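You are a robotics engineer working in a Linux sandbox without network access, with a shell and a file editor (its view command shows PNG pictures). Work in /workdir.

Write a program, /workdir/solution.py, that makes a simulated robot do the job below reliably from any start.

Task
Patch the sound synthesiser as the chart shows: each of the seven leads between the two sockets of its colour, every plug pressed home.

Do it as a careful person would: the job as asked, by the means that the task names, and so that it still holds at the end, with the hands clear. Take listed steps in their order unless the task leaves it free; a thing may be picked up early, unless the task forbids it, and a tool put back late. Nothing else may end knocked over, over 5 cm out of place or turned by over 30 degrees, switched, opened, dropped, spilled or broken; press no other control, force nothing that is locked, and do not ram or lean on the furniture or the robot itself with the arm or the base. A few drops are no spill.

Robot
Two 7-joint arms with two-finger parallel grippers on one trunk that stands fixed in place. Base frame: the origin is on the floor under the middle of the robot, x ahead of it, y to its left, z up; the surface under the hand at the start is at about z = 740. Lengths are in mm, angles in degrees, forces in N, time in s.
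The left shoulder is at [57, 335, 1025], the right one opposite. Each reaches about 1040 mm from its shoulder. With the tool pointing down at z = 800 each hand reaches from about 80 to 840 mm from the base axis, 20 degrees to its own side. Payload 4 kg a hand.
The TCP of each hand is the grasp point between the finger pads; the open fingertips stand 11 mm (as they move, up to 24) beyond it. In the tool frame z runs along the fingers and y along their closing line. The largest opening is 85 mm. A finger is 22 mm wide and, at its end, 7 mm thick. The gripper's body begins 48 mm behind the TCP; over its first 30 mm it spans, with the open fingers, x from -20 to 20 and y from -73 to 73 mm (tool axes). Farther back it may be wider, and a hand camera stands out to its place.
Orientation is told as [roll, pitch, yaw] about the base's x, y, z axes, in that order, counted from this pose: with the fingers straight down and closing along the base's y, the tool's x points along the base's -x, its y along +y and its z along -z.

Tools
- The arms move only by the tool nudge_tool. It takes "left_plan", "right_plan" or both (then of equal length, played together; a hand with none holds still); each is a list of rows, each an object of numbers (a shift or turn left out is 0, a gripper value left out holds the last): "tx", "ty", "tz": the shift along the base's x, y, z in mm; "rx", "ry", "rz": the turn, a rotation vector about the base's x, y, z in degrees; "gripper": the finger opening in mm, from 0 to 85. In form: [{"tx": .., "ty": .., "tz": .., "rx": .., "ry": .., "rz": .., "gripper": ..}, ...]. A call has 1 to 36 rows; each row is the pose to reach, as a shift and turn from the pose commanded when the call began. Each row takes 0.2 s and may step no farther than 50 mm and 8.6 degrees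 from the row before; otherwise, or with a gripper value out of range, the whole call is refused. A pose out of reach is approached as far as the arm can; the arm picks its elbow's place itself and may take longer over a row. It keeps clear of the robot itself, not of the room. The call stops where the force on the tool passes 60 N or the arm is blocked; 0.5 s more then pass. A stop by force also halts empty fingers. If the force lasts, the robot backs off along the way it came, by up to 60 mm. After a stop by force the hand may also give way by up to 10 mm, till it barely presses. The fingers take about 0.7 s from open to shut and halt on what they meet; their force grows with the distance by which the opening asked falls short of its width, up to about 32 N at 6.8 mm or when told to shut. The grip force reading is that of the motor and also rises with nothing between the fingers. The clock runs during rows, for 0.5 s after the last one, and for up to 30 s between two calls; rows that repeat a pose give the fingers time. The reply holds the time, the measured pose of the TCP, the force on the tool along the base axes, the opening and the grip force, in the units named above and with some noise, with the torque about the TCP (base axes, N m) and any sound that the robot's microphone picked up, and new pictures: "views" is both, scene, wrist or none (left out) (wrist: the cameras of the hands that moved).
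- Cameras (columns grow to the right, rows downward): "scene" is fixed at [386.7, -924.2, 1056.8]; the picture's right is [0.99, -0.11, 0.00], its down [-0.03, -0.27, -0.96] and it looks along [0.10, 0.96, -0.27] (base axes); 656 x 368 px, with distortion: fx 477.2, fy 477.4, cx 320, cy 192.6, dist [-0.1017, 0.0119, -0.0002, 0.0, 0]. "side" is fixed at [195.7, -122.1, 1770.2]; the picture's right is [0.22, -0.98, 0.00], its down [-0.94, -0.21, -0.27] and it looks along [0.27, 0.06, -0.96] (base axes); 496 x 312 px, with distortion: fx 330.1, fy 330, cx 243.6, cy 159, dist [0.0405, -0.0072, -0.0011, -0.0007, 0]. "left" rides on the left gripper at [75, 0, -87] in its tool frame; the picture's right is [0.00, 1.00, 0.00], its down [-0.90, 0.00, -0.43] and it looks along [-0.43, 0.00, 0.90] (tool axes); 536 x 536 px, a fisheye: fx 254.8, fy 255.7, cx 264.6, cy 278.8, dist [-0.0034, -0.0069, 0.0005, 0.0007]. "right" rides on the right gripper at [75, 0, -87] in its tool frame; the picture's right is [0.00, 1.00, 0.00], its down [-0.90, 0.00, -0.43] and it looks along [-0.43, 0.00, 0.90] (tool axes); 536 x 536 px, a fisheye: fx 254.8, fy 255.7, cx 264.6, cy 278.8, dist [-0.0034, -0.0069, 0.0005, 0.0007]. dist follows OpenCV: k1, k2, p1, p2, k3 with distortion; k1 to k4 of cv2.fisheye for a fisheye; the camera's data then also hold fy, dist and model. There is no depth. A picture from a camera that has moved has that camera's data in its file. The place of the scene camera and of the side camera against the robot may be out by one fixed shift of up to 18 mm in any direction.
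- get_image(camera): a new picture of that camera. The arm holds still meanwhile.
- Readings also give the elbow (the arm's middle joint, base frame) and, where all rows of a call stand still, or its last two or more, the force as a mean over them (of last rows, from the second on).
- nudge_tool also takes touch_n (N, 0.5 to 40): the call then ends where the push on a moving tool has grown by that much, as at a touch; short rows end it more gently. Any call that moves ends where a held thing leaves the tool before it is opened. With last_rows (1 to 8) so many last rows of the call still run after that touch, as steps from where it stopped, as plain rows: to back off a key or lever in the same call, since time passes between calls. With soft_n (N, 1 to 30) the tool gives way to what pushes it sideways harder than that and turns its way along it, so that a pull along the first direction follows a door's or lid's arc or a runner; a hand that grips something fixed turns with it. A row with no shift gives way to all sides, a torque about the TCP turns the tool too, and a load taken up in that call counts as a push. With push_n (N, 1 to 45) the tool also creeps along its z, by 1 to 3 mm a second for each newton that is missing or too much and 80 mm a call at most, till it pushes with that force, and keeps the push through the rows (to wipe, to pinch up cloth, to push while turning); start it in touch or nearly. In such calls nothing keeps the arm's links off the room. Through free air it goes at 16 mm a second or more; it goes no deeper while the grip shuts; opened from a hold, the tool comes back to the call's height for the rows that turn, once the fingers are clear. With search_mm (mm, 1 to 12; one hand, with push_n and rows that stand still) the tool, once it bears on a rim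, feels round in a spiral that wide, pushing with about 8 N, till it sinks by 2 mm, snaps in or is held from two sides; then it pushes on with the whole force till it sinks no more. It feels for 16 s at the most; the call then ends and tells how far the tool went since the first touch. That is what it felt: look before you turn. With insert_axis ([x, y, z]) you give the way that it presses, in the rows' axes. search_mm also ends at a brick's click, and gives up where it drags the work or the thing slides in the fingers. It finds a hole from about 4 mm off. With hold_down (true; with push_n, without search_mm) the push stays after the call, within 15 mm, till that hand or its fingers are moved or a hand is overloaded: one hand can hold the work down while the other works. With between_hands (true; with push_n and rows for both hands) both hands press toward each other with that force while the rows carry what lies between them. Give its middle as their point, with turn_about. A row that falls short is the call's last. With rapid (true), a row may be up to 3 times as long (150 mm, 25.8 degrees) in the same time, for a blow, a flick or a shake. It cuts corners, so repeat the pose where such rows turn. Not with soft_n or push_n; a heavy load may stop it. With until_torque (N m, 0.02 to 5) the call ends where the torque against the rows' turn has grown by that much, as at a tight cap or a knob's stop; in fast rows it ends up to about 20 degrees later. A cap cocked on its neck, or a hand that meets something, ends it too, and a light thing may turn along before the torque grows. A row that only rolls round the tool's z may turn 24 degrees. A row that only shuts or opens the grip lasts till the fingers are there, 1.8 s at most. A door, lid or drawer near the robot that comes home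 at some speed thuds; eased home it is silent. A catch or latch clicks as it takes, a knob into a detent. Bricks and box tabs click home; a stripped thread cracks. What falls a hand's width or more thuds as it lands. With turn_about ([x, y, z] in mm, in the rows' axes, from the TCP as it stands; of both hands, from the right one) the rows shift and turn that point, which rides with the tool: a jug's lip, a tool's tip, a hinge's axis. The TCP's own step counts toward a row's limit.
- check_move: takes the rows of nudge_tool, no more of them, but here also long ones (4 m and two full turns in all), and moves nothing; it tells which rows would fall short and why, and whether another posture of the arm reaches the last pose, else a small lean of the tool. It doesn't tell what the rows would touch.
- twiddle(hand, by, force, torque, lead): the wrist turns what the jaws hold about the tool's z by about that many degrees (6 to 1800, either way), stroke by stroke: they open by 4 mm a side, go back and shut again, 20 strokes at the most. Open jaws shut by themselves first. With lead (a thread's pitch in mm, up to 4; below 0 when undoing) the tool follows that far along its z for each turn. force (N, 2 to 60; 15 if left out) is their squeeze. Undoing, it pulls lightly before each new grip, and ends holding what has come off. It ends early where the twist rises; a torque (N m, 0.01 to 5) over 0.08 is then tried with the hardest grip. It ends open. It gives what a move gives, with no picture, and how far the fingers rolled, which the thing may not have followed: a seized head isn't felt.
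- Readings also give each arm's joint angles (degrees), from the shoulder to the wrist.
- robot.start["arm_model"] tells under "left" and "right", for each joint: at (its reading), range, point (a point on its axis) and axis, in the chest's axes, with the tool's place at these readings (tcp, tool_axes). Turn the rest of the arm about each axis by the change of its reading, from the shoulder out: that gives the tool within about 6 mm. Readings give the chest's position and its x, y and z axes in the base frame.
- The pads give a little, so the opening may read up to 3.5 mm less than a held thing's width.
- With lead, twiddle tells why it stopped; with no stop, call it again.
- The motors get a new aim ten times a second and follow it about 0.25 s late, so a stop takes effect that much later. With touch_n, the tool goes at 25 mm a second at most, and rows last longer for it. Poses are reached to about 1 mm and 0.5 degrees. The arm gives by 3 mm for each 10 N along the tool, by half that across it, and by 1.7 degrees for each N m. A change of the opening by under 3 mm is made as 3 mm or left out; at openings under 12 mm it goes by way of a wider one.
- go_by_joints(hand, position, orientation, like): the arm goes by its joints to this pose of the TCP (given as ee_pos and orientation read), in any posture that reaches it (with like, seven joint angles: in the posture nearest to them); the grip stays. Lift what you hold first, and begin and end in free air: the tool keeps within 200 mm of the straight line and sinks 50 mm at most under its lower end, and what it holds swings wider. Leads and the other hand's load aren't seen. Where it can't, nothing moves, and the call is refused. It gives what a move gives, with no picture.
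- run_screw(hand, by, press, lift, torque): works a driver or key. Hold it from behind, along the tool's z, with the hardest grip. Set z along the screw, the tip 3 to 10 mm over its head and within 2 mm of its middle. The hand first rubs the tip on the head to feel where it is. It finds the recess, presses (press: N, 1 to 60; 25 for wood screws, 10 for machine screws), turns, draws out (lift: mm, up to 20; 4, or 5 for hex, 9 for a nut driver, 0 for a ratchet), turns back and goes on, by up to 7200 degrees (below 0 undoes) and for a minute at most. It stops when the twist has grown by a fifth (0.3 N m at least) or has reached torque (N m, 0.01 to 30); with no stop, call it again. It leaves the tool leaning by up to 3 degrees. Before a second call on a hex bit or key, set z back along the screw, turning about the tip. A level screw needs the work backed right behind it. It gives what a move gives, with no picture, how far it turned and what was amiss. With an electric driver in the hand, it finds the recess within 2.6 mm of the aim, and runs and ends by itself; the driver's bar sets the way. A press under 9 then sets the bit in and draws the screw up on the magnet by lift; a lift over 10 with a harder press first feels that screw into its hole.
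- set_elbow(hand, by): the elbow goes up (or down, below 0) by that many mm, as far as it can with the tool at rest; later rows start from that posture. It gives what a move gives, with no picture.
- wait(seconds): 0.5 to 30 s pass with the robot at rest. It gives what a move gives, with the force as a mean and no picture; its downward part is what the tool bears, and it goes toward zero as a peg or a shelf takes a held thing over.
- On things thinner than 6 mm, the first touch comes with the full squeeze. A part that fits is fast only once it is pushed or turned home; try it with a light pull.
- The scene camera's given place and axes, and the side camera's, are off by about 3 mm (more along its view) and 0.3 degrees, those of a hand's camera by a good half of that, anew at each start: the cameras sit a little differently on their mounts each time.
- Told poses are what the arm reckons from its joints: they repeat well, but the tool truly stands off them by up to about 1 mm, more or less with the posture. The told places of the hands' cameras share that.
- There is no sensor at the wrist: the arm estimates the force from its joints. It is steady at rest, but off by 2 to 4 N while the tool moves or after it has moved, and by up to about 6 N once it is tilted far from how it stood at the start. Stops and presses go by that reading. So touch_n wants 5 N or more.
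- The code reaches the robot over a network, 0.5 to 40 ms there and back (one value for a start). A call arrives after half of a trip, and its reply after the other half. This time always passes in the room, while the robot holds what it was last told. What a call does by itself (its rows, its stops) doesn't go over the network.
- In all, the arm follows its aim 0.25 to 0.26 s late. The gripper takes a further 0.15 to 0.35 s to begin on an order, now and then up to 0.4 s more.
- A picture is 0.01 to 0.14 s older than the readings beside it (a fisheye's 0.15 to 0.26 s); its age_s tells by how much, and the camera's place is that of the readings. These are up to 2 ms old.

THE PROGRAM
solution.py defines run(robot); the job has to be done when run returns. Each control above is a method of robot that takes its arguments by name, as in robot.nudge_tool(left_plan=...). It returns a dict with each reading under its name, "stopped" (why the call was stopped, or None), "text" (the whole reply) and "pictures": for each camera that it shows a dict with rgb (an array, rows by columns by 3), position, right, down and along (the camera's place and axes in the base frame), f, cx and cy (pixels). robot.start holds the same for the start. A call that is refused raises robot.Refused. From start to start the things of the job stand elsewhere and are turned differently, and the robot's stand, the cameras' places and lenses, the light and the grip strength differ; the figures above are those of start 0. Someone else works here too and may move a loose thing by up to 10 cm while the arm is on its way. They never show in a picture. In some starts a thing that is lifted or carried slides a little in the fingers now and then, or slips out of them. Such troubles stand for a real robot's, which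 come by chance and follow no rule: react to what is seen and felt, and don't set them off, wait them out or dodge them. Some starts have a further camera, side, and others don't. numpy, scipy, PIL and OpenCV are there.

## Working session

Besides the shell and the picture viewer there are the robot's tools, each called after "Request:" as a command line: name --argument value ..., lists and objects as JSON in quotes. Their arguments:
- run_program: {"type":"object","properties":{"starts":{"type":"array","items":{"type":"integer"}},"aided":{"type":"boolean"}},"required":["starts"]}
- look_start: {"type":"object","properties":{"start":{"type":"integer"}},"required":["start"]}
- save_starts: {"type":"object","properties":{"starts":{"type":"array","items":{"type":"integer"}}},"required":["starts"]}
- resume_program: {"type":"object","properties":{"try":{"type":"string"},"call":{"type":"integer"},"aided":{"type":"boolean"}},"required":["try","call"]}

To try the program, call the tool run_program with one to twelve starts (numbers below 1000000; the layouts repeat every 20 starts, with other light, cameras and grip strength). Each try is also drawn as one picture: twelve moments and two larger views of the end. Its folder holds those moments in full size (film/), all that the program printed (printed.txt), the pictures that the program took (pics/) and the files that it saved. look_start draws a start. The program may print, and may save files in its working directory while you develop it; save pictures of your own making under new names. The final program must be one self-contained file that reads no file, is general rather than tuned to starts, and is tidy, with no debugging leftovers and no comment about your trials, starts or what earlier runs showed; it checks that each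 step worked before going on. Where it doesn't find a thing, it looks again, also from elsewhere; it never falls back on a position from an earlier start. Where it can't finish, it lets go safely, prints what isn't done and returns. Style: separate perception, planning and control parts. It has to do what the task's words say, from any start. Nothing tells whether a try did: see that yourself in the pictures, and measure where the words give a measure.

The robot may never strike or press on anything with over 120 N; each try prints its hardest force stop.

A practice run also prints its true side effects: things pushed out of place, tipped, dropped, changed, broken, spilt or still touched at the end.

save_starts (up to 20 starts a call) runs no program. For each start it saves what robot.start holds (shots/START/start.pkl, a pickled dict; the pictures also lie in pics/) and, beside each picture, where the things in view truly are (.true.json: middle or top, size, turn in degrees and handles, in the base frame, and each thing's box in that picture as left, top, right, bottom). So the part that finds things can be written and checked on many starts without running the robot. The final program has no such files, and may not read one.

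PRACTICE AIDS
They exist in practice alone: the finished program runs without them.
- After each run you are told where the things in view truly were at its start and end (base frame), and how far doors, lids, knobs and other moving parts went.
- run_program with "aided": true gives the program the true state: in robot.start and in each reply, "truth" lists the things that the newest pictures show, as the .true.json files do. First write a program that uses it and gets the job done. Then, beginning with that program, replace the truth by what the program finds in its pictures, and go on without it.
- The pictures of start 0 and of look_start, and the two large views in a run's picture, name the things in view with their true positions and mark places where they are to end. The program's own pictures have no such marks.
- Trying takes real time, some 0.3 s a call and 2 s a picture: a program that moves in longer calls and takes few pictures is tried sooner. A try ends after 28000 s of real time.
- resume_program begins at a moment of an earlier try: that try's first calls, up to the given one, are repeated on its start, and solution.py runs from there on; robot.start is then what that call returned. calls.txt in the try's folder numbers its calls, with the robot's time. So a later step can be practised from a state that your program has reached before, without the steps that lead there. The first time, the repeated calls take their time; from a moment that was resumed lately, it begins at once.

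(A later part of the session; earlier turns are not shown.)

Request:
run_program --starts '[91,61,62,63,64,67,85,88,111,112,115,117]'

```text
start 91: the program ran to its end; ended at 699 s after 530 calls; force stops 0; side effects: none; picture: runs/040_start91/film.png
truly, at the start (base frame, mm): red patch lead middle [666.0, 269.0, 742.0]; red plug middle [606.0, 184.0, 746.0], turned 156.0 degrees; red plug middle [644.0, 167.0, 746.0], turned -24.0 degrees; yellow patch lead middle [462.0, -390.0, 742.0]; yellow plug middle [402.0, -304.0, 746.0], turned -157.0 degrees; yellow plug middle [440.0, -288.0, 746.0], turned -167.0 degrees; green patch lead middle [371.0, 301.0, 743.0]; green plug middle [329.0, 206.0, 746.0], turned -13.0 degrees; green plug middle [370.0, 197.0, 746.0], turned 104.0 degrees; blue patch lead middle [417.0, -266.0, 746.0]; blue plug middle [393.0, -165.0, 746.0], turned -2.0 degrees; blue plug middle [435.0, -166.0, 746.0], turned 177.0 degrees; orange patch lead middle [397.0, -172.0, 742.0]; orange plug middle [388.0, -68.0, 746.0], turned 174.0 degrees; orange plug middle [429.0, -73.0, 746.0], turned 174.0 degrees; purple patch lead middle [358.0, 174.0, 742.0]
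truly, at the end (base frame, mm): red patch lead middle [613.0, 36.0, 806.0]; red plug middle [565.0, 71.0, 795.0], turned -116.0 degrees; red plug middle [563.0, 17.0, 795.0], turned 97.0 degrees; yellow patch lead middle [597.0, 20.0, 827.0]; yellow plug middle [562.0, -37.0, 795.0], turned 94.0 degrees; yellow plug middle [529.0, 18.0, 795.0], turned -70.0 degrees; green patch lead middle [558.0, -59.0, 836.0]; green plug middle [496.0, 19.0, 795.0], turned -120.0 degrees; green plug middle [524.0, -144.0, 795.0], turned 101.0 degrees; blue patch lead middle [579.0, -5.0, 832.0]; blue plug middle [526.0, -90.0, 795.0], turned 118.0 degrees; blue plug middle [531.0, 72.0, 795.0], turned -104.0 degrees; orange patch lead middle [592.0, -41.0, 817.0]; orange plug middle [560.0, -91.0, 795.0], turned 110.0 degrees; orange plug middle [528.0, -36.0, 795.0], turned -105.0 degrees; purple patch lead middle [573.0, -90.0, 830.0]
blue lead: the lead isn't where it was
All seven leads are patched.

start 61: the program ran to its end; ended at 614 s after 449 calls; force stops 0; side effects: none; picture: runs/040_start61/film.png
truly, at the start (base frame, mm): red patch lead middle [561.0, 233.0, 742.0]; red plug middle [520.0, 138.0, 746.0], turned 169.0 degrees; red plug middle [561.0, 129.0, 746.0], turned -11.0 degrees; yellow patch lead middle [394.0, -481.0, 742.0]; yellow plug middle [394.0, -376.0, 746.0], turned 168.0 degrees; yellow plug middle [436.0, -385.0, 746.0], turned 168.0 degrees; green patch lead middle [336.0, 207.0, 742.0]; green plug middle [260.0, 136.0, 746.0], turned -37.0 degrees; green plug middle [294.0, 112.0, 746.0], turned -37.0 degrees; blue patch lead middle [566.0, -419.0, 742.0]; blue plug middle [497.0, -341.0, 746.0], turned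 30.0 degrees; blue plug middle [533.0, -320.0, 746.0], turned 30.0 degrees; orange patch lead middle [301.0, -72.0, 742.0]; orange plug middle [254.0, 22.0, 746.0], turned -165.0 degrees; orange plug middle [295.0, 32.0, 746.0], turned -165.0 degrees; purple patch lead middle [416.0, 264.0, 743.0]
truly, at the end (base frame, mm): red patch lead middle [528.0, 12.0, 806.0]; red plug middle [482.0, 45.0, 795.0], turned -113.0 degrees; red plug middle [479.0, -9.0, 795.0], turned 103.0 degrees; yellow patch lead middle [512.0, -14.0, 821.0]; yellow plug middle [477.0, -63.0, 795.0], turned 111.0 degrees; yellow plug middle [445.0, -8.0, 795.0], turned -104.0 degrees; green patch lead middle [477.0, -86.0, 837.0]; green plug middle [411.0, -6.0, 795.0], turned -112.0 degrees; green plug middle [439.0, -170.0, 795.0], turned 58.0 degrees; blue patch lead middle [494.0, -34.0, 831.0]; blue plug middle [441.0, -116.0, 795.0], turned 101.0 degrees; blue plug middle [448.0, 46.0, 795.0], turned -110.0 degrees; orange patch lead middle [509.0, -63.0, 828.0]; orange plug middle [475.0, -117.0, 795.0], turned 107.0 degrees; orange plug middle [443.0, -62.0, 795.0], turned -102.0 degrees; purple patch lead middle [489.0, -119.0, 828.0]
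All seven leads are patched.

start 62: the program ran to its end; ended at 647 s after 482 calls; force stops 0; side effects: none; picture: runs/040_start62/film.png
truly, at the start (base frame, mm): red patch lead middle [631.0, 322.0, 742.0]; red plug middle [608.0, 220.0, 746.0], turned 179.0 degrees; red plug middle [650.0, 220.0, 746.0], turned -1.0 degrees; yellow patch lead middle [453.0, -277.0, 742.0]; yellow plug middle [456.0, -172.0, 746.0], turned 167.0 degrees; yellow plug middle [497.0, -182.0, 746.0], turned 166.0 degrees; green patch lead middle [465.0, 334.0, 742.0]; green plug middle [447.0, 231.0, 746.0], turned 1.0 degrees; green plug middle [489.0, 232.0, 746.0], turned 1.0 degrees; blue patch lead middle [715.0, -417.0, 742.0]; blue plug middle [660.0, -328.0, 746.0], turned 20.0 degrees; blue plug middle [699.0, -314.0, 746.0], turned 20.0 degrees; orange patch lead middle [443.0, 7.0, 742.0]; orange plug middle [459.0, 111.0, 746.0], turned 159.0 degrees; orange plug middle [498.0, 96.0, 746.0], turned 160.0 degrees; purple patch lead middle [543.0, 287.0, 742.0]
truly, at the end (base frame, mm): red patch lead middle [686.0, 58.0, 806.0]; red plug middle [637.0, 88.0, 795.0], turned -111.0 degrees; red plug middle [639.0, 34.0, 795.0], turned 109.0 degrees; yellow patch lead middle [673.0, 30.0, 821.0]; yellow plug middle [640.0, -20.0, 795.0], turned 109.0 degrees; yellow plug middle [605.0, 33.0, 795.0], turned -95.0 degrees; green patch lead middle [639.0, -43.0, 835.0]; green plug middle [571.0, 32.0, 795.0], turned -110.0 degrees; green plug middle [609.0, -129.0, 795.0], turned 100.0 degrees; blue patch lead middle [654.0, 10.0, 832.0]; blue plug middle [607.0, -75.0, 795.0], turned 114.0 degrees; blue plug middle [603.0, 87.0, 795.0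], turned -103.0 degrees; orange patch lead middle [671.0, -17.0, 828.0]; orange plug middle [641.0, -74.0, 795.0], turned 121.0 degrees; orange plug middle [606.0, -21.0, 795.0], turned -109.0 degrees; purple patch lead middle [653.0, -75.0, 832.0]
All seven leads are patched.

start 63: the program ran to its end; ended at 621 s after 443 calls; force stops 0; side effects: none; picture: runs/040_start63/film.png
truly, at the start (base frame, mm): red patch lead middle [526.0, 231.0, 742.0]; red plug middle [552.0, 130.0, 746.0], turned 24.0 degrees; red plug middle [589.0, 148.0, 746.0], turned -152.0 degrees; yellow patch lead middle [465.0, -464.0, 742.0]; yellow plug middle [455.0, -360.0, 746.0], turned 174.0 degrees; yellow plug middle [497.0, -365.0, 746.0], turned 174.0 degrees; green patch lead middle [392.0, 230.0, 742.0]; green plug middle [363.0, 130.0, 746.0], turned -5.0 degrees; green plug middle [404.0, 126.0, 746.0], turned -5.0 degrees; blue patch lead middle [559.0, -471.0, 742.0]; blue plug middle [568.0, -367.0, 746.0], turned -17.0 degrees; blue plug middle [608.0, -379.0, 746.0], turned -16.0 degrees; orange patch lead middle [318.0, -196.0, 742.0]; orange plug middle [360.0, -101.0, 746.0], turned -36.0 degrees; orange plug middle [394.0, -125.0, 746.0], turned -36.0 degrees; purple patch lead middle [456.0, 262.0, 744.0]
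truly, at the end (base frame, mm): red patch lead middle [597.0, -2.0, 806.0]; red plug middle [544.0, 25.0, 795.0], turned -104.0 degrees; red plug middle [552.0, -28.0, 795.0], turned 100.0 degrees; yellow patch lead middle [584.0, -28.0, 824.0]; yellow plug middle [559.0, -82.0, 795.0], turned 126.0 degrees; yellow plug middle [518.0, -33.0, 795.0], turned -111.0 degrees; green patch lead middle [560.0, -104.0, 837.0]; green plug middle [485.0, -38.0, 795.0], turned -110.0 degrees; green plug middle [541.0, -193.0, 795.0], turned 106.0 degrees; blue patch lead middle [570.0, -50.0, 832.0]; blue plug middle [534.0, -140.0, 795.0], turned 120.0 degrees; blue plug middle [510.0, 20.0, 795.0], turned -106.0 degrees; orange patch lead middle [591.0, -76.0, 830.0]; orange plug middle [567.0, -135.0, 795.0], turned 120.0 degrees; orange plug middle [526.0, -86.0, 795.0], turned -97.0 degrees; purple patch lead middle [581.0, -135.0, 834.0]
All seven leads are patched.

start 64: the program ran to its end; ended at 620 s after 454 calls; force stops 0; side effects: none; picture: runs/040_start64/film.png
truly, at the start (base frame, mm): red patch lead middle [604.0, 303.0, 742.0]; red plug middle [551.0, 213.0, 746.0], turned 161.0 degrees; red plug middle [590.0, 199.0, 746.0], turned -19.0 degrees; yellow patch lead middle [417.0, -405.0, 742.0]; yellow plug middle [418.0, -296.0, 746.0], turned -4.0 degrees; yellow plug middle [451.0, -312.0, 746.0], turned 171.0 degrees; green patch lead middle [354.0, 286.0, 742.0]; green plug middle [331.0, 185.0, 746.0], turned -1.0 degrees; green plug middle [373.0, 184.0, 746.0], turned -1.0 degrees; blue patch lead middle [513.0, -397.0, 742.0]; blue plug middle [507.0, -294.0, 746.0], turned -6.0 degrees; blue plug middle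 [548.0, -299.0, 746.0], turned -11.0 degrees; orange patch lead middle [304.0, -133.0, 742.0]; orange plug middle [303.0, -29.0, 746.0], turned 169.0 degrees; orange plug middle [344.0, -37.0, 746.0], turned 169.0 degrees; purple patch lead middle [498.0, 277.0, 742.0]
truly, at the end (base frame, mm): red patch lead middle [554.0, 52.0, 809.0]; red plug middle [500.0, 79.0, 795.0], turned -119.0 degrees; red plug middle [509.0, 26.0, 795.0], turned 107.0 degrees; yellow patch lead middle [541.0, 33.0, 830.0]; yellow plug middle [519.0, -27.0, 795.0], turned 112.0 degrees; yellow plug middle [476.0, 20.0, 795.0], turned -97.0 degrees; green patch lead middle [520.0, -51.0, 839.0]; green plug middle [443.0, 14.0, 795.0], turned -112.0 degrees; green plug middle [505.0, -139.0, 795.0], turned 104.0 degrees; blue patch lead middle [530.0, 4.0, 839.0]; blue plug middle [495.0, -86.0, 795.0], turned 111.0 degrees; blue plug middle [466.0, 73.0, 795.0], turned -101.0 degrees; orange patch lead middle [551.0, -19.0, 835.0]; orange plug middle [529.0, -80.0, 795.0], turned 108.0 degrees; orange plug middle [485.0, -33.0, 795.0], turned -88.0 degrees; purple patch lead middle [544.0, -82.0, 836.0]
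All seven leads are patched.

start 67: the program ran to its end; ended at 614 s after 433 calls; force stops 0; side effects: none; picture: runs/040_start67/film.png
truly, at the start (base frame, mm): red patch lead middle [632.0, 403.0, 742.0]; red plug middle [579.0, 314.0, 746.0], turned 161.0 degrees; red plug middle [619.0, 300.0, 746.0], turned -19.0 degrees; yellow patch lead middle [402.0, -215.0, 743.0]; yellow plug middle [371.0, -115.0, 746.0], turned -178.0 degrees; yellow plug middle [413.0, -114.0, 746.0], turned 1.0 degrees; green patch lead middle [357.0, 371.0, 743.0]; green plug middle [363.0, 270.0, 746.0], turned 167.0 degrees; green plug middle [404.0, 274.0, 746.0], turned -163.0 degrees; blue patch lead middle [556.0, -329.0, 742.0]; blue plug middle [556.0, -225.0, 746.0], turned -12.0 degrees; blue plug middle [597.0, -233.0, 746.0], turned -12.0 degrees; orange patch lead middle [370.0, -39.0, 742.0]; orange plug middle [331.0, 60.0, 746.0], turned -178.0 degrees; orange plug middle [372.0, 62.0, 746.0], turned 3.0 degrees; purple patch lead middle [363.0, 286.0, 742.0]
truly, at the end (base frame, mm): red patch lead middle [600.0, 152.0, 804.0]; red plug middle [550.0, 181.0, 795.0], turned -109.0 degrees; red plug middle [556.0, 127.0, 795.0], turned 103.0 degrees; yellow patch lead middle [587.0, 135.0, 828.0]; yellow plug middle [561.0, 74.0, 795.0], turned 118.0 degrees; yellow plug middle [522.0, 124.0, 795.0], turned -108.0 degrees; green patch lead middle [561.0, 51.0, 840.0]; green plug middle [488.0, 121.0, 795.0], turned -109.0 degrees; green plug middle [538.0, -37.0, 795.0], turned 103.0 degrees; blue patch lead middle [574.0, 104.0, 835.0]; blue plug middle [533.0, 17.0, 795.0], turned 113.0 degrees; blue plug middle [517.0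, 178.0, 795.0], turned -108.0 degrees; orange patch lead middle [590.0, 85.0, 836.0]; orange plug middle [567.0, 20.0, 795.0], turned 118.0 degrees; orange plug middle [527.0, 70.0, 795.0], turned -85.0 degrees; purple patch lead middle [580.0, 18.0, 836.0]
All seven leads are patched.

start 85: the program ran to its end; ended at 639 s after 468 calls; force stops 0; side effects: none; picture: runs/040_start85/film.png
truly, at the start (base frame, mm): red patch lead middle [480.0, 235.0, 743.0]; red plug middle [532.0, 140.0, 746.0], turned 73.0 degrees; red plug middle [563.0, 175.0, 746.0], turned 132.0 degrees; yellow patch lead middle [417.0, -344.0, 742.0]; yellow plug middle [355.0, -261.0, 746.0], turned -155.0 degrees; yellow plug middle [393.0, -243.0, 746.0], turned -155.0 degrees; green patch lead middle [312.0, 262.0, 742.0]; green plug middle [278.0, 164.0, 746.0], turned -7.0 degrees; green plug middle [320.0, 158.0, 746.0], turned -7.0 degrees; blue patch lead middle [589.0, -440.0, 742.0]; blue plug middle [557.0, -341.0, 746.0], turned 6.0 degrees; blue plug middle [599.0, -336.0, 746.0], turned 6.0 degrees; orange patch lead middle [379.0, -184.0, 742.0]; orange plug middle [354.0, -108.0, 746.0], turned -141.0 degrees; orange plug middle [386.0, -82.0, 746.0], turned 40.0 degrees; purple patch lead middle [495.0, 222.0, 744.0]
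truly, at the end (base frame, mm): red patch lead middle [587.0, -3.0, 807.0]; red plug middle [541.0, 29.0, 795.0], turned -113.0 degrees; red plug middle [538.0, -25.0, 795.0], turned 109.0 degrees; yellow patch lead middle [571.0, -30.0, 825.0]; yellow plug middle [534.0, -79.0, 795.0], turned 114.0 degrees; yellow plug middle [504.0, -23.0, 795.0], turned -100.0 degrees; green patch lead middle [531.0, -100.0, 836.0]; green plug middle [470.0, -21.0, 795.0], turned -107.0 degrees; green plug middle [493.0, -185.0, 795.0], turned 99.0 degrees; blue patch lead middle [551.0, -48.0, 832.0]; blue plug middle [497.0, -131.0, 795.0], turned 120.0 degrees; blue plug middle [507.0, 31.0, 795.0], turned -106.0 degrees; orange patch lead middle [510.0, -77.0, 811.0]; orange plug middle [531.0, -133.0, 795.0], turned 179.0 degrees; orange plug middle [500.0, -77.0, 795.0], turned -178.0 degrees; purple patch lead middle [542.0, -133.0, 834.0]
All seven leads are patched.

start 88: the program ran to its end; ended at 640 s after 458 calls; force stops 0; side effects: none; picture: runs/040_start88/film.png
truly, at the start (base frame, mm): red patch lead middle [619.0, 353.0, 742.0]; red plug middle [573.0, 260.0, 746.0], turned 165.0 degrees; red plug middle [613.0, 249.0, 746.0], turned -15.0 degrees; yellow patch lead middle [368.0, -247.0, 746.0]; yellow plug middle [369.0, -143.0, 746.0], turned 164.0 degrees; yellow plug middle [410.0, -153.0, 746.0], turned -13.0 degrees; green patch lead middle [387.0, 344.0, 742.0]; green plug middle [394.0, 241.0, 746.0], turned 16.0 degrees; green plug middle [434.0, 252.0, 746.0], turned 15.0 degrees; blue patch lead middle [534.0, -348.0, 742.0]; blue plug middle [568.0, -250.0, 746.0], turned -31.0 degrees; blue plug middle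 [604.0, -271.0, 746.0], turned -31.0 degrees; orange patch lead middle [389.0, -94.0, 742.0]; orange plug middle [366.0, -16.0, 746.0], turned -165.0 degrees; orange plug middle [406.0, -5.0, 746.0], turned -165.0 degrees; purple patch lead middle [523.0, 366.0, 742.0]
truly, at the end (base frame, mm): red patch lead middle [602.0, 115.0, 803.0]; red plug middle [556.0, 147.0, 795.0], turned -114.0 degrees; red plug middle [555.0, 93.0, 795.0], turned 104.0 degrees; yellow patch lead middle [584.0, 98.0, 824.0]; yellow plug middle [554.0, 39.0, 795.0], turned 120.0 degrees; yellow plug middle [521.0, 94.0, 795.0], turned -105.0 degrees; green patch lead middle [550.0, 19.0, 834.0]; green plug middle [487.0, 94.0, 795.0], turned -110.0 degrees; green plug middle [518.0, -68.0, 795.0], turned 100.0 degrees; blue patch lead middle [568.0, 64.0, 829.0]; blue plug middle [519.0, -14.0, 795.0], turned 111.0 degrees; blue plug middle [522.0, 148.0, 795.0], turned -106.0 degrees; orange patch lead middle [576.0, 42.0, 820.0]; orange plug middle [553.0, -15.0, 795.0], turned 157.0 degrees; orange plug middle [520.0, 40.0, 795.0], turned -149.0 degrees; purple patch lead middle [564.0, -15.0, 831.0]
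All seven leads are patched.

start 111: the program ran to its end; ended at 665 s after 494 calls; force stops 0; side effects: none; picture: runs/040_start111/film.png
truly, at the start (base frame, mm): red patch lead middle [666.0, 269.0, 742.0]; red plug middle [606.0, 184.0, 746.0], turned 156.0 degrees; red plug middle [644.0, 167.0, 746.0], turned -24.0 degrees; yellow patch lead middle [462.0, -390.0, 742.0]; yellow plug middle [402.0, -304.0, 746.0], turned -157.0 degrees; yellow plug middle [440.0, -288.0, 746.0], turned -167.0 degrees; green patch lead middle [371.0, 301.0, 743.0]; green plug middle [329.0, 206.0, 746.0], turned -13.0 degrees; green plug middle [370.0, 197.0, 746.0], turned 104.0 degrees; blue patch lead middle [417.0, -266.0, 746.0]; blue plug middle [393.0, -165.0, 746.0], turned -2.0 degrees; blue plug middle [435.0, -166.0, 746.0], turned 177.0 degrees; orange patch lead middle [397.0, -172.0, 742.0]; orange plug middle [388.0, -68.0, 746.0], turned 174.0 degrees; orange plug middle [429.0, -73.0, 746.0], turned 174.0 degrees; purple patch lead middle [358.0, 174.0, 742.0]
truly, at the end (base frame, mm): red patch lead middle [612.0, 35.0, 803.0]; red plug middle [565.0, 71.0, 795.0], turned -107.0 degrees; red plug middle [563.0, 17.0, 795.0], turned 99.0 degrees; yellow patch lead middle [595.0, 20.0, 821.0]; yellow plug middle [562.0, -37.0, 795.0], turned 97.0 degrees; yellow plug middle [529.0, 18.0, 795.0], turned -73.0 degrees; green patch lead middle [558.0, -58.0, 834.0]; green plug middle [496.0, 19.0, 795.0], turned -117.0 degrees; green plug middle [524.0, -144.0, 795.0], turned 105.0 degrees; blue patch lead middle [577.0, -9.0, 823.0]; blue plug middle [531.0, 72.0, 795.0], turned 71.0 degrees; blue plug middle [526.0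, -90.0, 795.0], turned 38.0 degrees; orange patch lead middle [591.0, -41.0, 816.0]; orange plug middle [560.0, -91.0, 795.0], turned 111.0 degrees; orange plug middle [528.0, -36.0, 795.0], turned -104.0 degrees; purple patch lead middle [572.0, -92.0, 828.0]
blue lead: the lead isn't where it was
All seven leads are patched.

start 112: the program ran to its end; ended at 702 s after 512 calls; force stops 0; side effects: none; picture: runs/040_start112/film.png
truly, at the start (base frame, mm): red patch lead middle [462.0, 359.0, 742.0]; red plug middle [476.0, 256.0, 746.0], turned -160.0 degrees; red plug middle [516.0, 270.0, 746.0], turned 20.0 degrees; yellow patch lead middle [440.0, -349.0, 744.0]; yellow plug middle [389.0, -260.0, 746.0], turned 15.0 degrees; yellow plug middle [428.0, -245.0, 746.0], turned 8.0 degrees; green patch lead middle [251.0, 341.0, 743.0]; green plug middle [233.0, 238.0, 746.0], turned 49.0 degrees; green plug middle [275.0, 239.0, 746.0], turned 1.0 degrees; blue patch lead middle [472.0, -325.0, 742.0]; blue plug middle [486.0, -220.0, 746.0], turned 159.0 degrees; blue plug middle [525.0, -237.0, 746.0], turned -18.0 degrees; orange patch lead middle [216.0, -137.0, 742.0]; orange plug middle [256.0, -40.0, 746.0], turned -35.0 degrees; orange plug middle [291.0, -64.0, 746.0], turned -35.0 degrees; purple patch lead middle [213.0, 247.0, 742.0]
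truly, at the end (base frame, mm): red patch lead middle [505.0, 118.0, 807.0]; red plug middle [452.0, 144.0, 795.0], turned -91.0 degrees; red plug middle [459.0, 91.0, 795.0], turned 105.0 degrees; yellow patch lead middle [493.0, 91.0, 824.0]; yellow plug middle [465.0, 37.0, 795.0], turned 120.0 degrees; yellow plug middle [425.0, 87.0, 795.0], turned -97.0 degrees; green patch lead middle [466.0, 13.0, 838.0]; green plug middle [391.0, 83.0, 795.0], turned -72.0 degrees; green plug middle [444.0, -74.0, 795.0], turned 52.0 degrees; blue patch lead middle [479.0, 69.0, 831.0]; blue plug middle [438.0, -21.0, 795.0], turned 117.0 degrees; blue plug middle [418.0, 140.0, 795.0], turned -82.0 degrees; orange patch lead middle [497.0, 43.0, 829.0]; orange plug middle [471.0, -16.0, 795.0], turned 114.0 degrees; orange plug middle [431.0, 33.0, 795.0], turned -98.0 degrees; purple patch lead middle [486.0, -18.0, 833.0]
green lead: the fingers came down on something
green lead: the fingers came down on something
All seven leads are patched.

start 115: the program ran to its end; ended at 1784 s after 1295 calls; force stops 0; side effects: none; picture: runs/040_start115/film.png
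truly, at the start (base frame, mm): red patch lead middle [572.0, 338.0, 744.0]; red plug middle [601.0, 237.0, 746.0], turned 30.0 degrees; red plug middle [642.0, 259.0, 746.0], turned 33.0 degrees; yellow patch lead middle [493.0, -375.0, 742.0]; yellow plug middle [518.0, -274.0, 746.0], turned 156.0 degrees; yellow plug middle [553.0, -291.0, 746.0], turned 154.0 degrees; green patch lead middle [473.0, 359.0, 742.0]; green plug middle [417.0, 272.0, 746.0], turned -21.0 degrees; green plug middle [456.0, 257.0, 746.0], turned -21.0 degrees; blue patch lead middle [665.0, -328.0, 742.0]; blue plug middle [665.0, -224.0, 746.0], turned -12.0 degrees; blue plug middle [706.0, -232.0, 746.0], turned -12.0 degrees; orange patch lead middle [433.0, -117.0, 742.0]; orange plug middle [391.0, -21.0, 746.0], turned -168.0 degrees; orange plug middle [432.0, -12.0, 746.0], turned -168.0 degrees; purple patch lead middle [577.0, 355.0, 743.0]
truly, at the end (base frame, mm): red patch lead middle [631.0, 150.0, 832.0]; red plug middle [581.0, 100.0, 795.0], turned 143.0 degrees; red plug middle [579.0, 154.0, 795.0], turned -122.0 degrees; yellow patch lead middle [613.0, 104.0, 835.0]; yellow plug middle [582.0, 46.0, 795.0], turned 104.0 degrees; yellow plug middle [547.0, 99.0, 795.0], turned -90.0 degrees; green patch lead middle [504.0, -8.0, 828.0]; green plug middle [550.0, -63.0, 795.0], turned 127.0 degrees; green plug middle [513.0, 98.0, 795.0], turned -104.0 degrees; blue patch lead middle [598.0, 77.0, 843.0]; blue plug middle [549.0, -9.0, 795.0], turned 102.0 degrees; blue plug middle [545.0, 153.0, 795.0], turned -99.0 degrees; orange patch lead middle [613.0, 44.0, 821.0]; orange plug middle [583.0, -8.0, 795.0], turned 108.0 degrees; orange plug middle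 [548.0, 45.0, 795.0], turned -98.0 degrees; purple patch lead middle [504.0, 250.0, 747.0]
purple lead: the plug isn't where it was
purple lead: the fingers came down on something
purple lead: the plug moved as it was taken
purple lead: it has slipped out of the fingers
purple lead: no part of the lead lies within reach
purple lead: the right fingers missed, and shut to 0.0 mm
purple lead: no plug was found hanging from it
purple lead: the fingers came down on something
purple lead: the fingers came down on something
white lead: a plug doesn't snap home, so it is put in again
purple lead: the plug has shifted in the fingers
purple lead: the plug has shifted in the fingers
purple lead: the plug has shifted in the fingers
purple lead: the plug has shifted in the fingers
purple lead: the plug has shifted in the fingers
purple lead: the plug has shifted in the fingers
purple lead: the plug has shifted in the fingers
purple lead: the plug has shifted in the fingers
purple lead: the plug moved as it was taken
purple lead: the plug moved as it was taken
purple lead: the plug moved as it was taken
purple lead: the plug has shifted in the fingers
purple lead: the plug has shifted in the fingers
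purple lead: the plug moved as it was taken
purple lead: no plug was found hanging from it
purple lead: no plug was found hanging from it
purple lead: the plug moved as it was taken
purple lead: the plug moved as it was taken
purple lead: the plug moved as it was taken
purple lead: the plug has shifted in the fingers
purple lead: the plug has shifted in the fingers
purple lead: the plug has shifted in the fingers
Not patched: purple

start 117: the program ran to its end; ended at 664 s after 483 calls; force stops 0; side effects: none; picture: runs/040_start117/film.png
truly, at the start (base frame, mm): red patch lead middle [720.0, 413.0, 742.0]; red plug middle [670.0, 321.0, 746.0], turned 163.0 degrees; red plug middle [710.0, 309.0, 746.0], turned -17.0 degrees; yellow patch lead middle [392.0, -180.0, 743.0]; yellow plug middle [407.0, -76.0, 746.0], turned -18.0 degrees; yellow plug middle [446.0, -92.0, 746.0], turned 161.0 degrees; green patch lead middle [501.0, 384.0, 743.0]; green plug middle [427.0, 311.0, 746.0], turned -32.0 degrees; green plug middle [461.0, 287.0, 746.0], turned -35.0 degrees; blue patch lead middle [588.0, -283.0, 742.0]; blue plug middle [610.0, -182.0, 746.0], turned -24.0 degrees; blue plug middle [649.0, -199.0, 746.0], turned -24.0 degrees; orange patch lead middle [381.0, 30.0, 742.0]; orange plug middle [420.0, 127.0, 746.0], turned 146.0 degrees; orange plug middle [455.0, 104.0, 746.0], turned -37.0 degrees; purple patch lead middle [512.0, 390.0, 745.0]
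truly, at the end (base frame, mm): red patch lead middle [691.0, 172.0, 806.0]; red plug middle [641.0, 200.0, 795.0], turned -110.0 degrees; red plug middle [646.0, 146.0, 795.0], turned 103.0 degrees; yellow patch lead middle [680.0, 144.0, 823.0]; yellow plug middle [651.0, 92.0, 795.0], turned 113.0 degrees; yellow plug middle [612.0, 143.0, 795.0], turned -101.0 degrees; green patch lead middle [651.0, 70.0, 837.0]; green plug middle [578.0, 140.0, 795.0], turned -110.0 degrees; green plug middle [628.0, -18.0, 795.0], turned 101.0 degrees; blue patch lead middle [664.0, 123.0, 832.0]; blue plug middle [622.0, 35.0, 795.0], turned 114.0 degrees; blue plug middle [607.0, 197.0, 795.0], turned -108.0 degrees; orange patch lead middle [684.0, 96.0, 829.0]; orange plug middle [656.0, 39.0, 795.0], turned 112.0 degrees; orange plug middle [617.0, 89.0, 795.0], turned -97.0 degrees; purple patch lead middle [670.0, 37.0, 833.0]
All seven leads are patched.
```

```bash
cd /workdir; python3 dev/ends.py 040; cp v/a.png v/ends040.png; cat ps.py; cat cl.py
```

```text
# contact sheet from a plain run's pics: ps.py RUN n n-m ...
import sys,glob,cv2,numpy as np,os
d=f'runs/{sys.argv[1]}/pics'; N=[]
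for a in sys.argv[2:]: N+=list(range(int(a.split('-')[0]),int(a.split('-')[-1])+1))
ims=[]
for n in N:
    for f in sorted(glob.glob(f'{d}/{n:03d}_left.png')+glob.glob(f'{d}/{n:03d}_right.png')):
        im=cv2.imread(f); im=(255*(im/255.)**0.7).astype(np.uint8); im=cv2.resize(im,None,fx=.8,fy=.8,interpolation=cv2.INTER_AREA)
        cv2.putText(im,os.path.basename(f)[:-4],(4,18),0,.6,(0,255,255),1); ims.append(im)
while len(ims)%3: ims.append(0*ims[0])
cv2.imwrite('v/a.png',np.vstack([np.hstack(ims[k:k+3]) for k in range(0,len(ims),3)]))
# compact call list of a plain run: cl.py RUN from to ; shows picture numbers
import sys,glob,os
d=f'runs/{sys.argv[1]}'; pics=sorted((int(os.path.basename(f).split('_')[0]),os.path.basename(f).split('_')[1][0]) for f in glob.glob(d+'/pics/*.png') if not os.path.basename(f).startswith('000'))
import json
for n,h in pics:
    if int(sys.argv[2])<=n<=int(sys.argv[3]):
        j=json.load(open(glob.glob(f'{d}/pics/{n:03d}_*.json')[0])); print(f"{n}{h}:{','.join(str(round(x)) for x in j['position'])}",end=' ')
```

View /workdir/v/ends040.png

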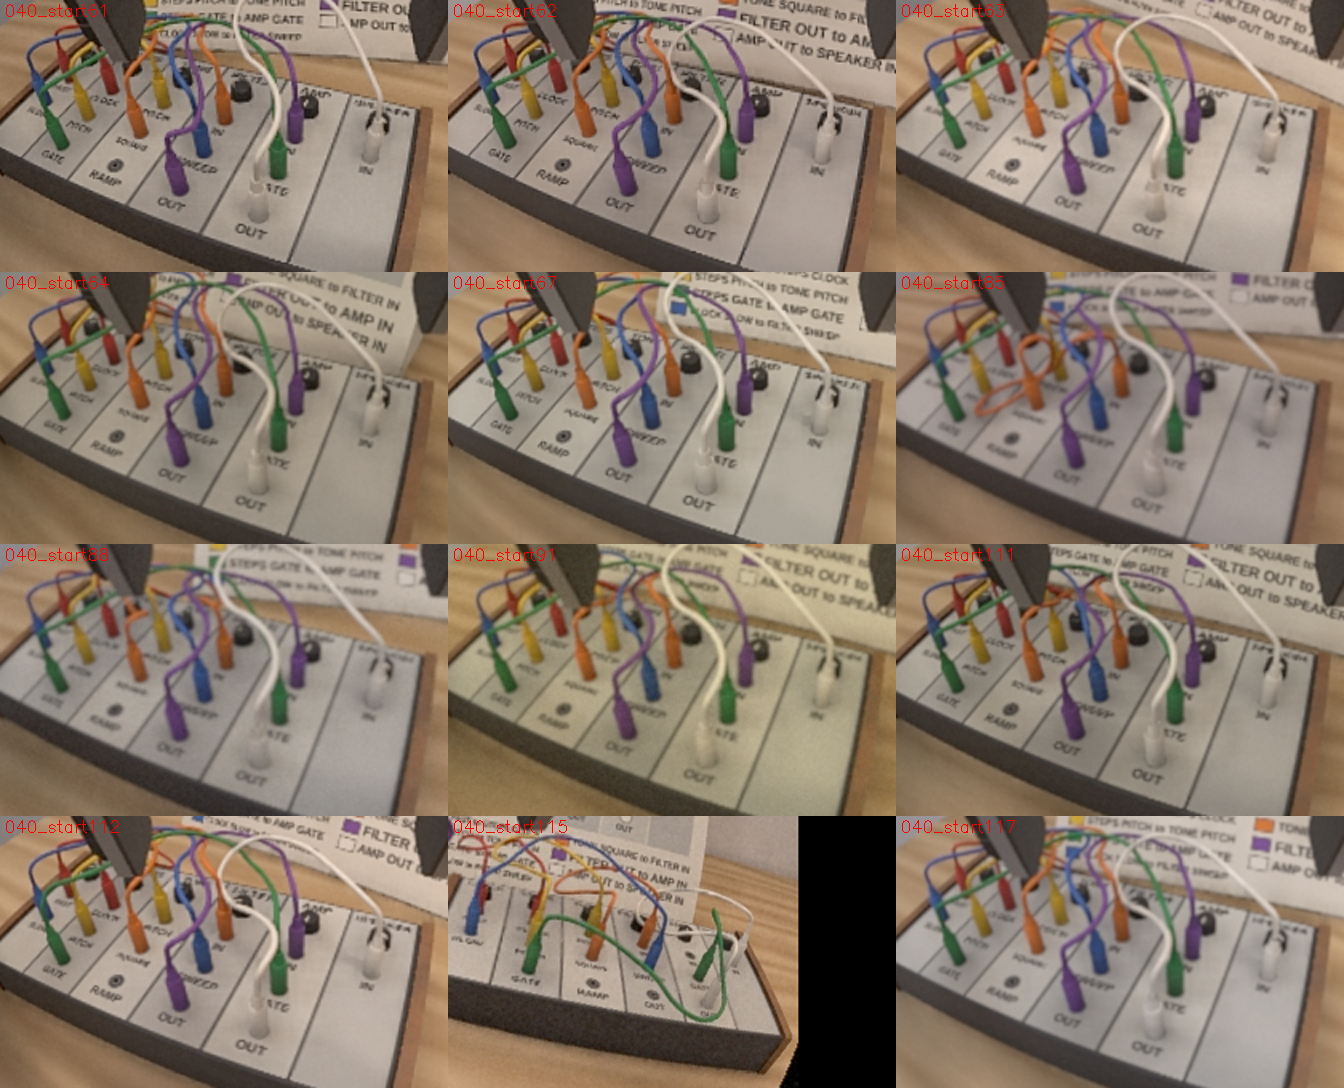

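View /workdir/runs/040_start115/film.png

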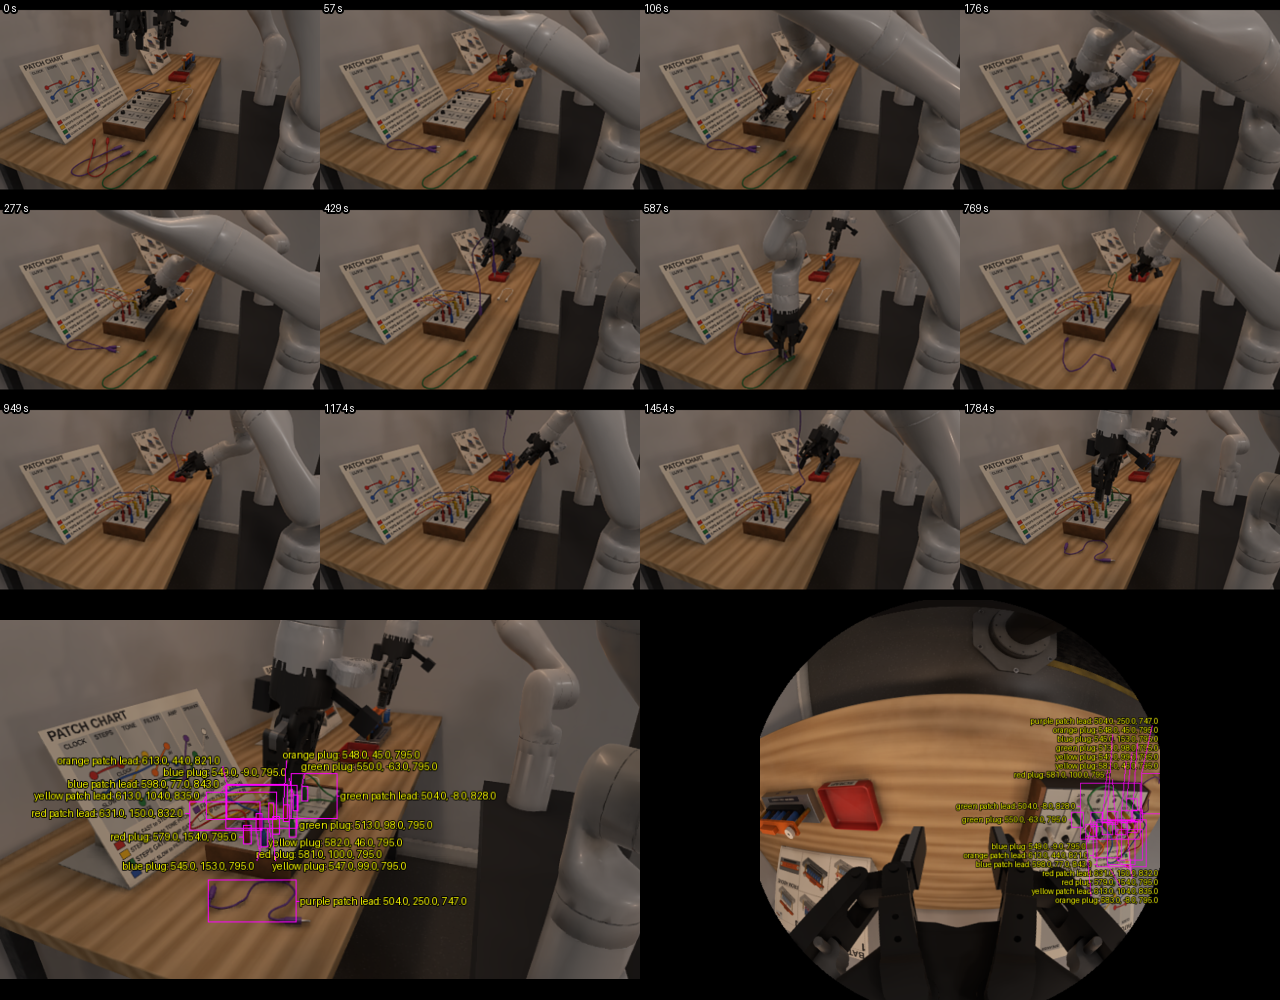

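```bash
cd /workdir; python3 cl.py 040_start115 270 470 | fold -w 220
```

```text
271r:372,-14,1007 273r:372,-14,1007 275r:271,90,977 277r:271,90,977 280r:431,42,913 282l:427,187,865 289l:426,188,864 293l:427,188,866 300l:399,197,881 302r:433,-52,866 311r:406,-62,883 313l:491,254,981 315l:495,239,892 
317l:463,308,1072 318r:463,-273,1071 320l:536,255,981 322l:492,241,891 332l:463,307,1071 333r:462,-273,1071 335l:620,288,982 343r:372,-15,1008 345r:372,-15,1008 347r:372,-15,1008 349r:372,-15,1008 351r:259,110,982 353r:2
60,110,982 356r:340,121,912 362l:464,308,1071 363r:463,-274,1072 365l:392,127,1062 366r:392,-93,1062 368l:582,347,1101 369r:582,-314,1102 371l:384,417,1092 372r:382,-383,1091 374l:463,307,1072 375r:462,-272,1071 377l:476
,299,980 385r:372,5,1008 387r:372,5,1008 389r:265,208,1000 391r:265,207,1000 394r:391,110,962 401l:372,29,1008 403l:372,29,1008 405l:372,29,1008 407l:372,29,1008 409l:280,-58,971 411l:281,-58,971 413l:281,-58,971 415l:28
1,-58,971 419l:369,-89,877 421r:464,-105,854 434r:430,-118,858 442r:372,5,1008 444r:372,5,1008 446r:372,5,1008 448r:372,5,1008 450r:407,-47,1045 452r:272,21,1046 454r:406,-46,1045 457r:272,21,1045 459r:407,-46,1046 461r:
272,21,1046 466l:462,308,1071 467r:462,-273,1071 469l:464,250,981 
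```

```bash
cd /workdir; python3 ps.py 040_start115 313 315 320 322 335 343 351 356 362 365 377 385
```

```text
(no output)
```

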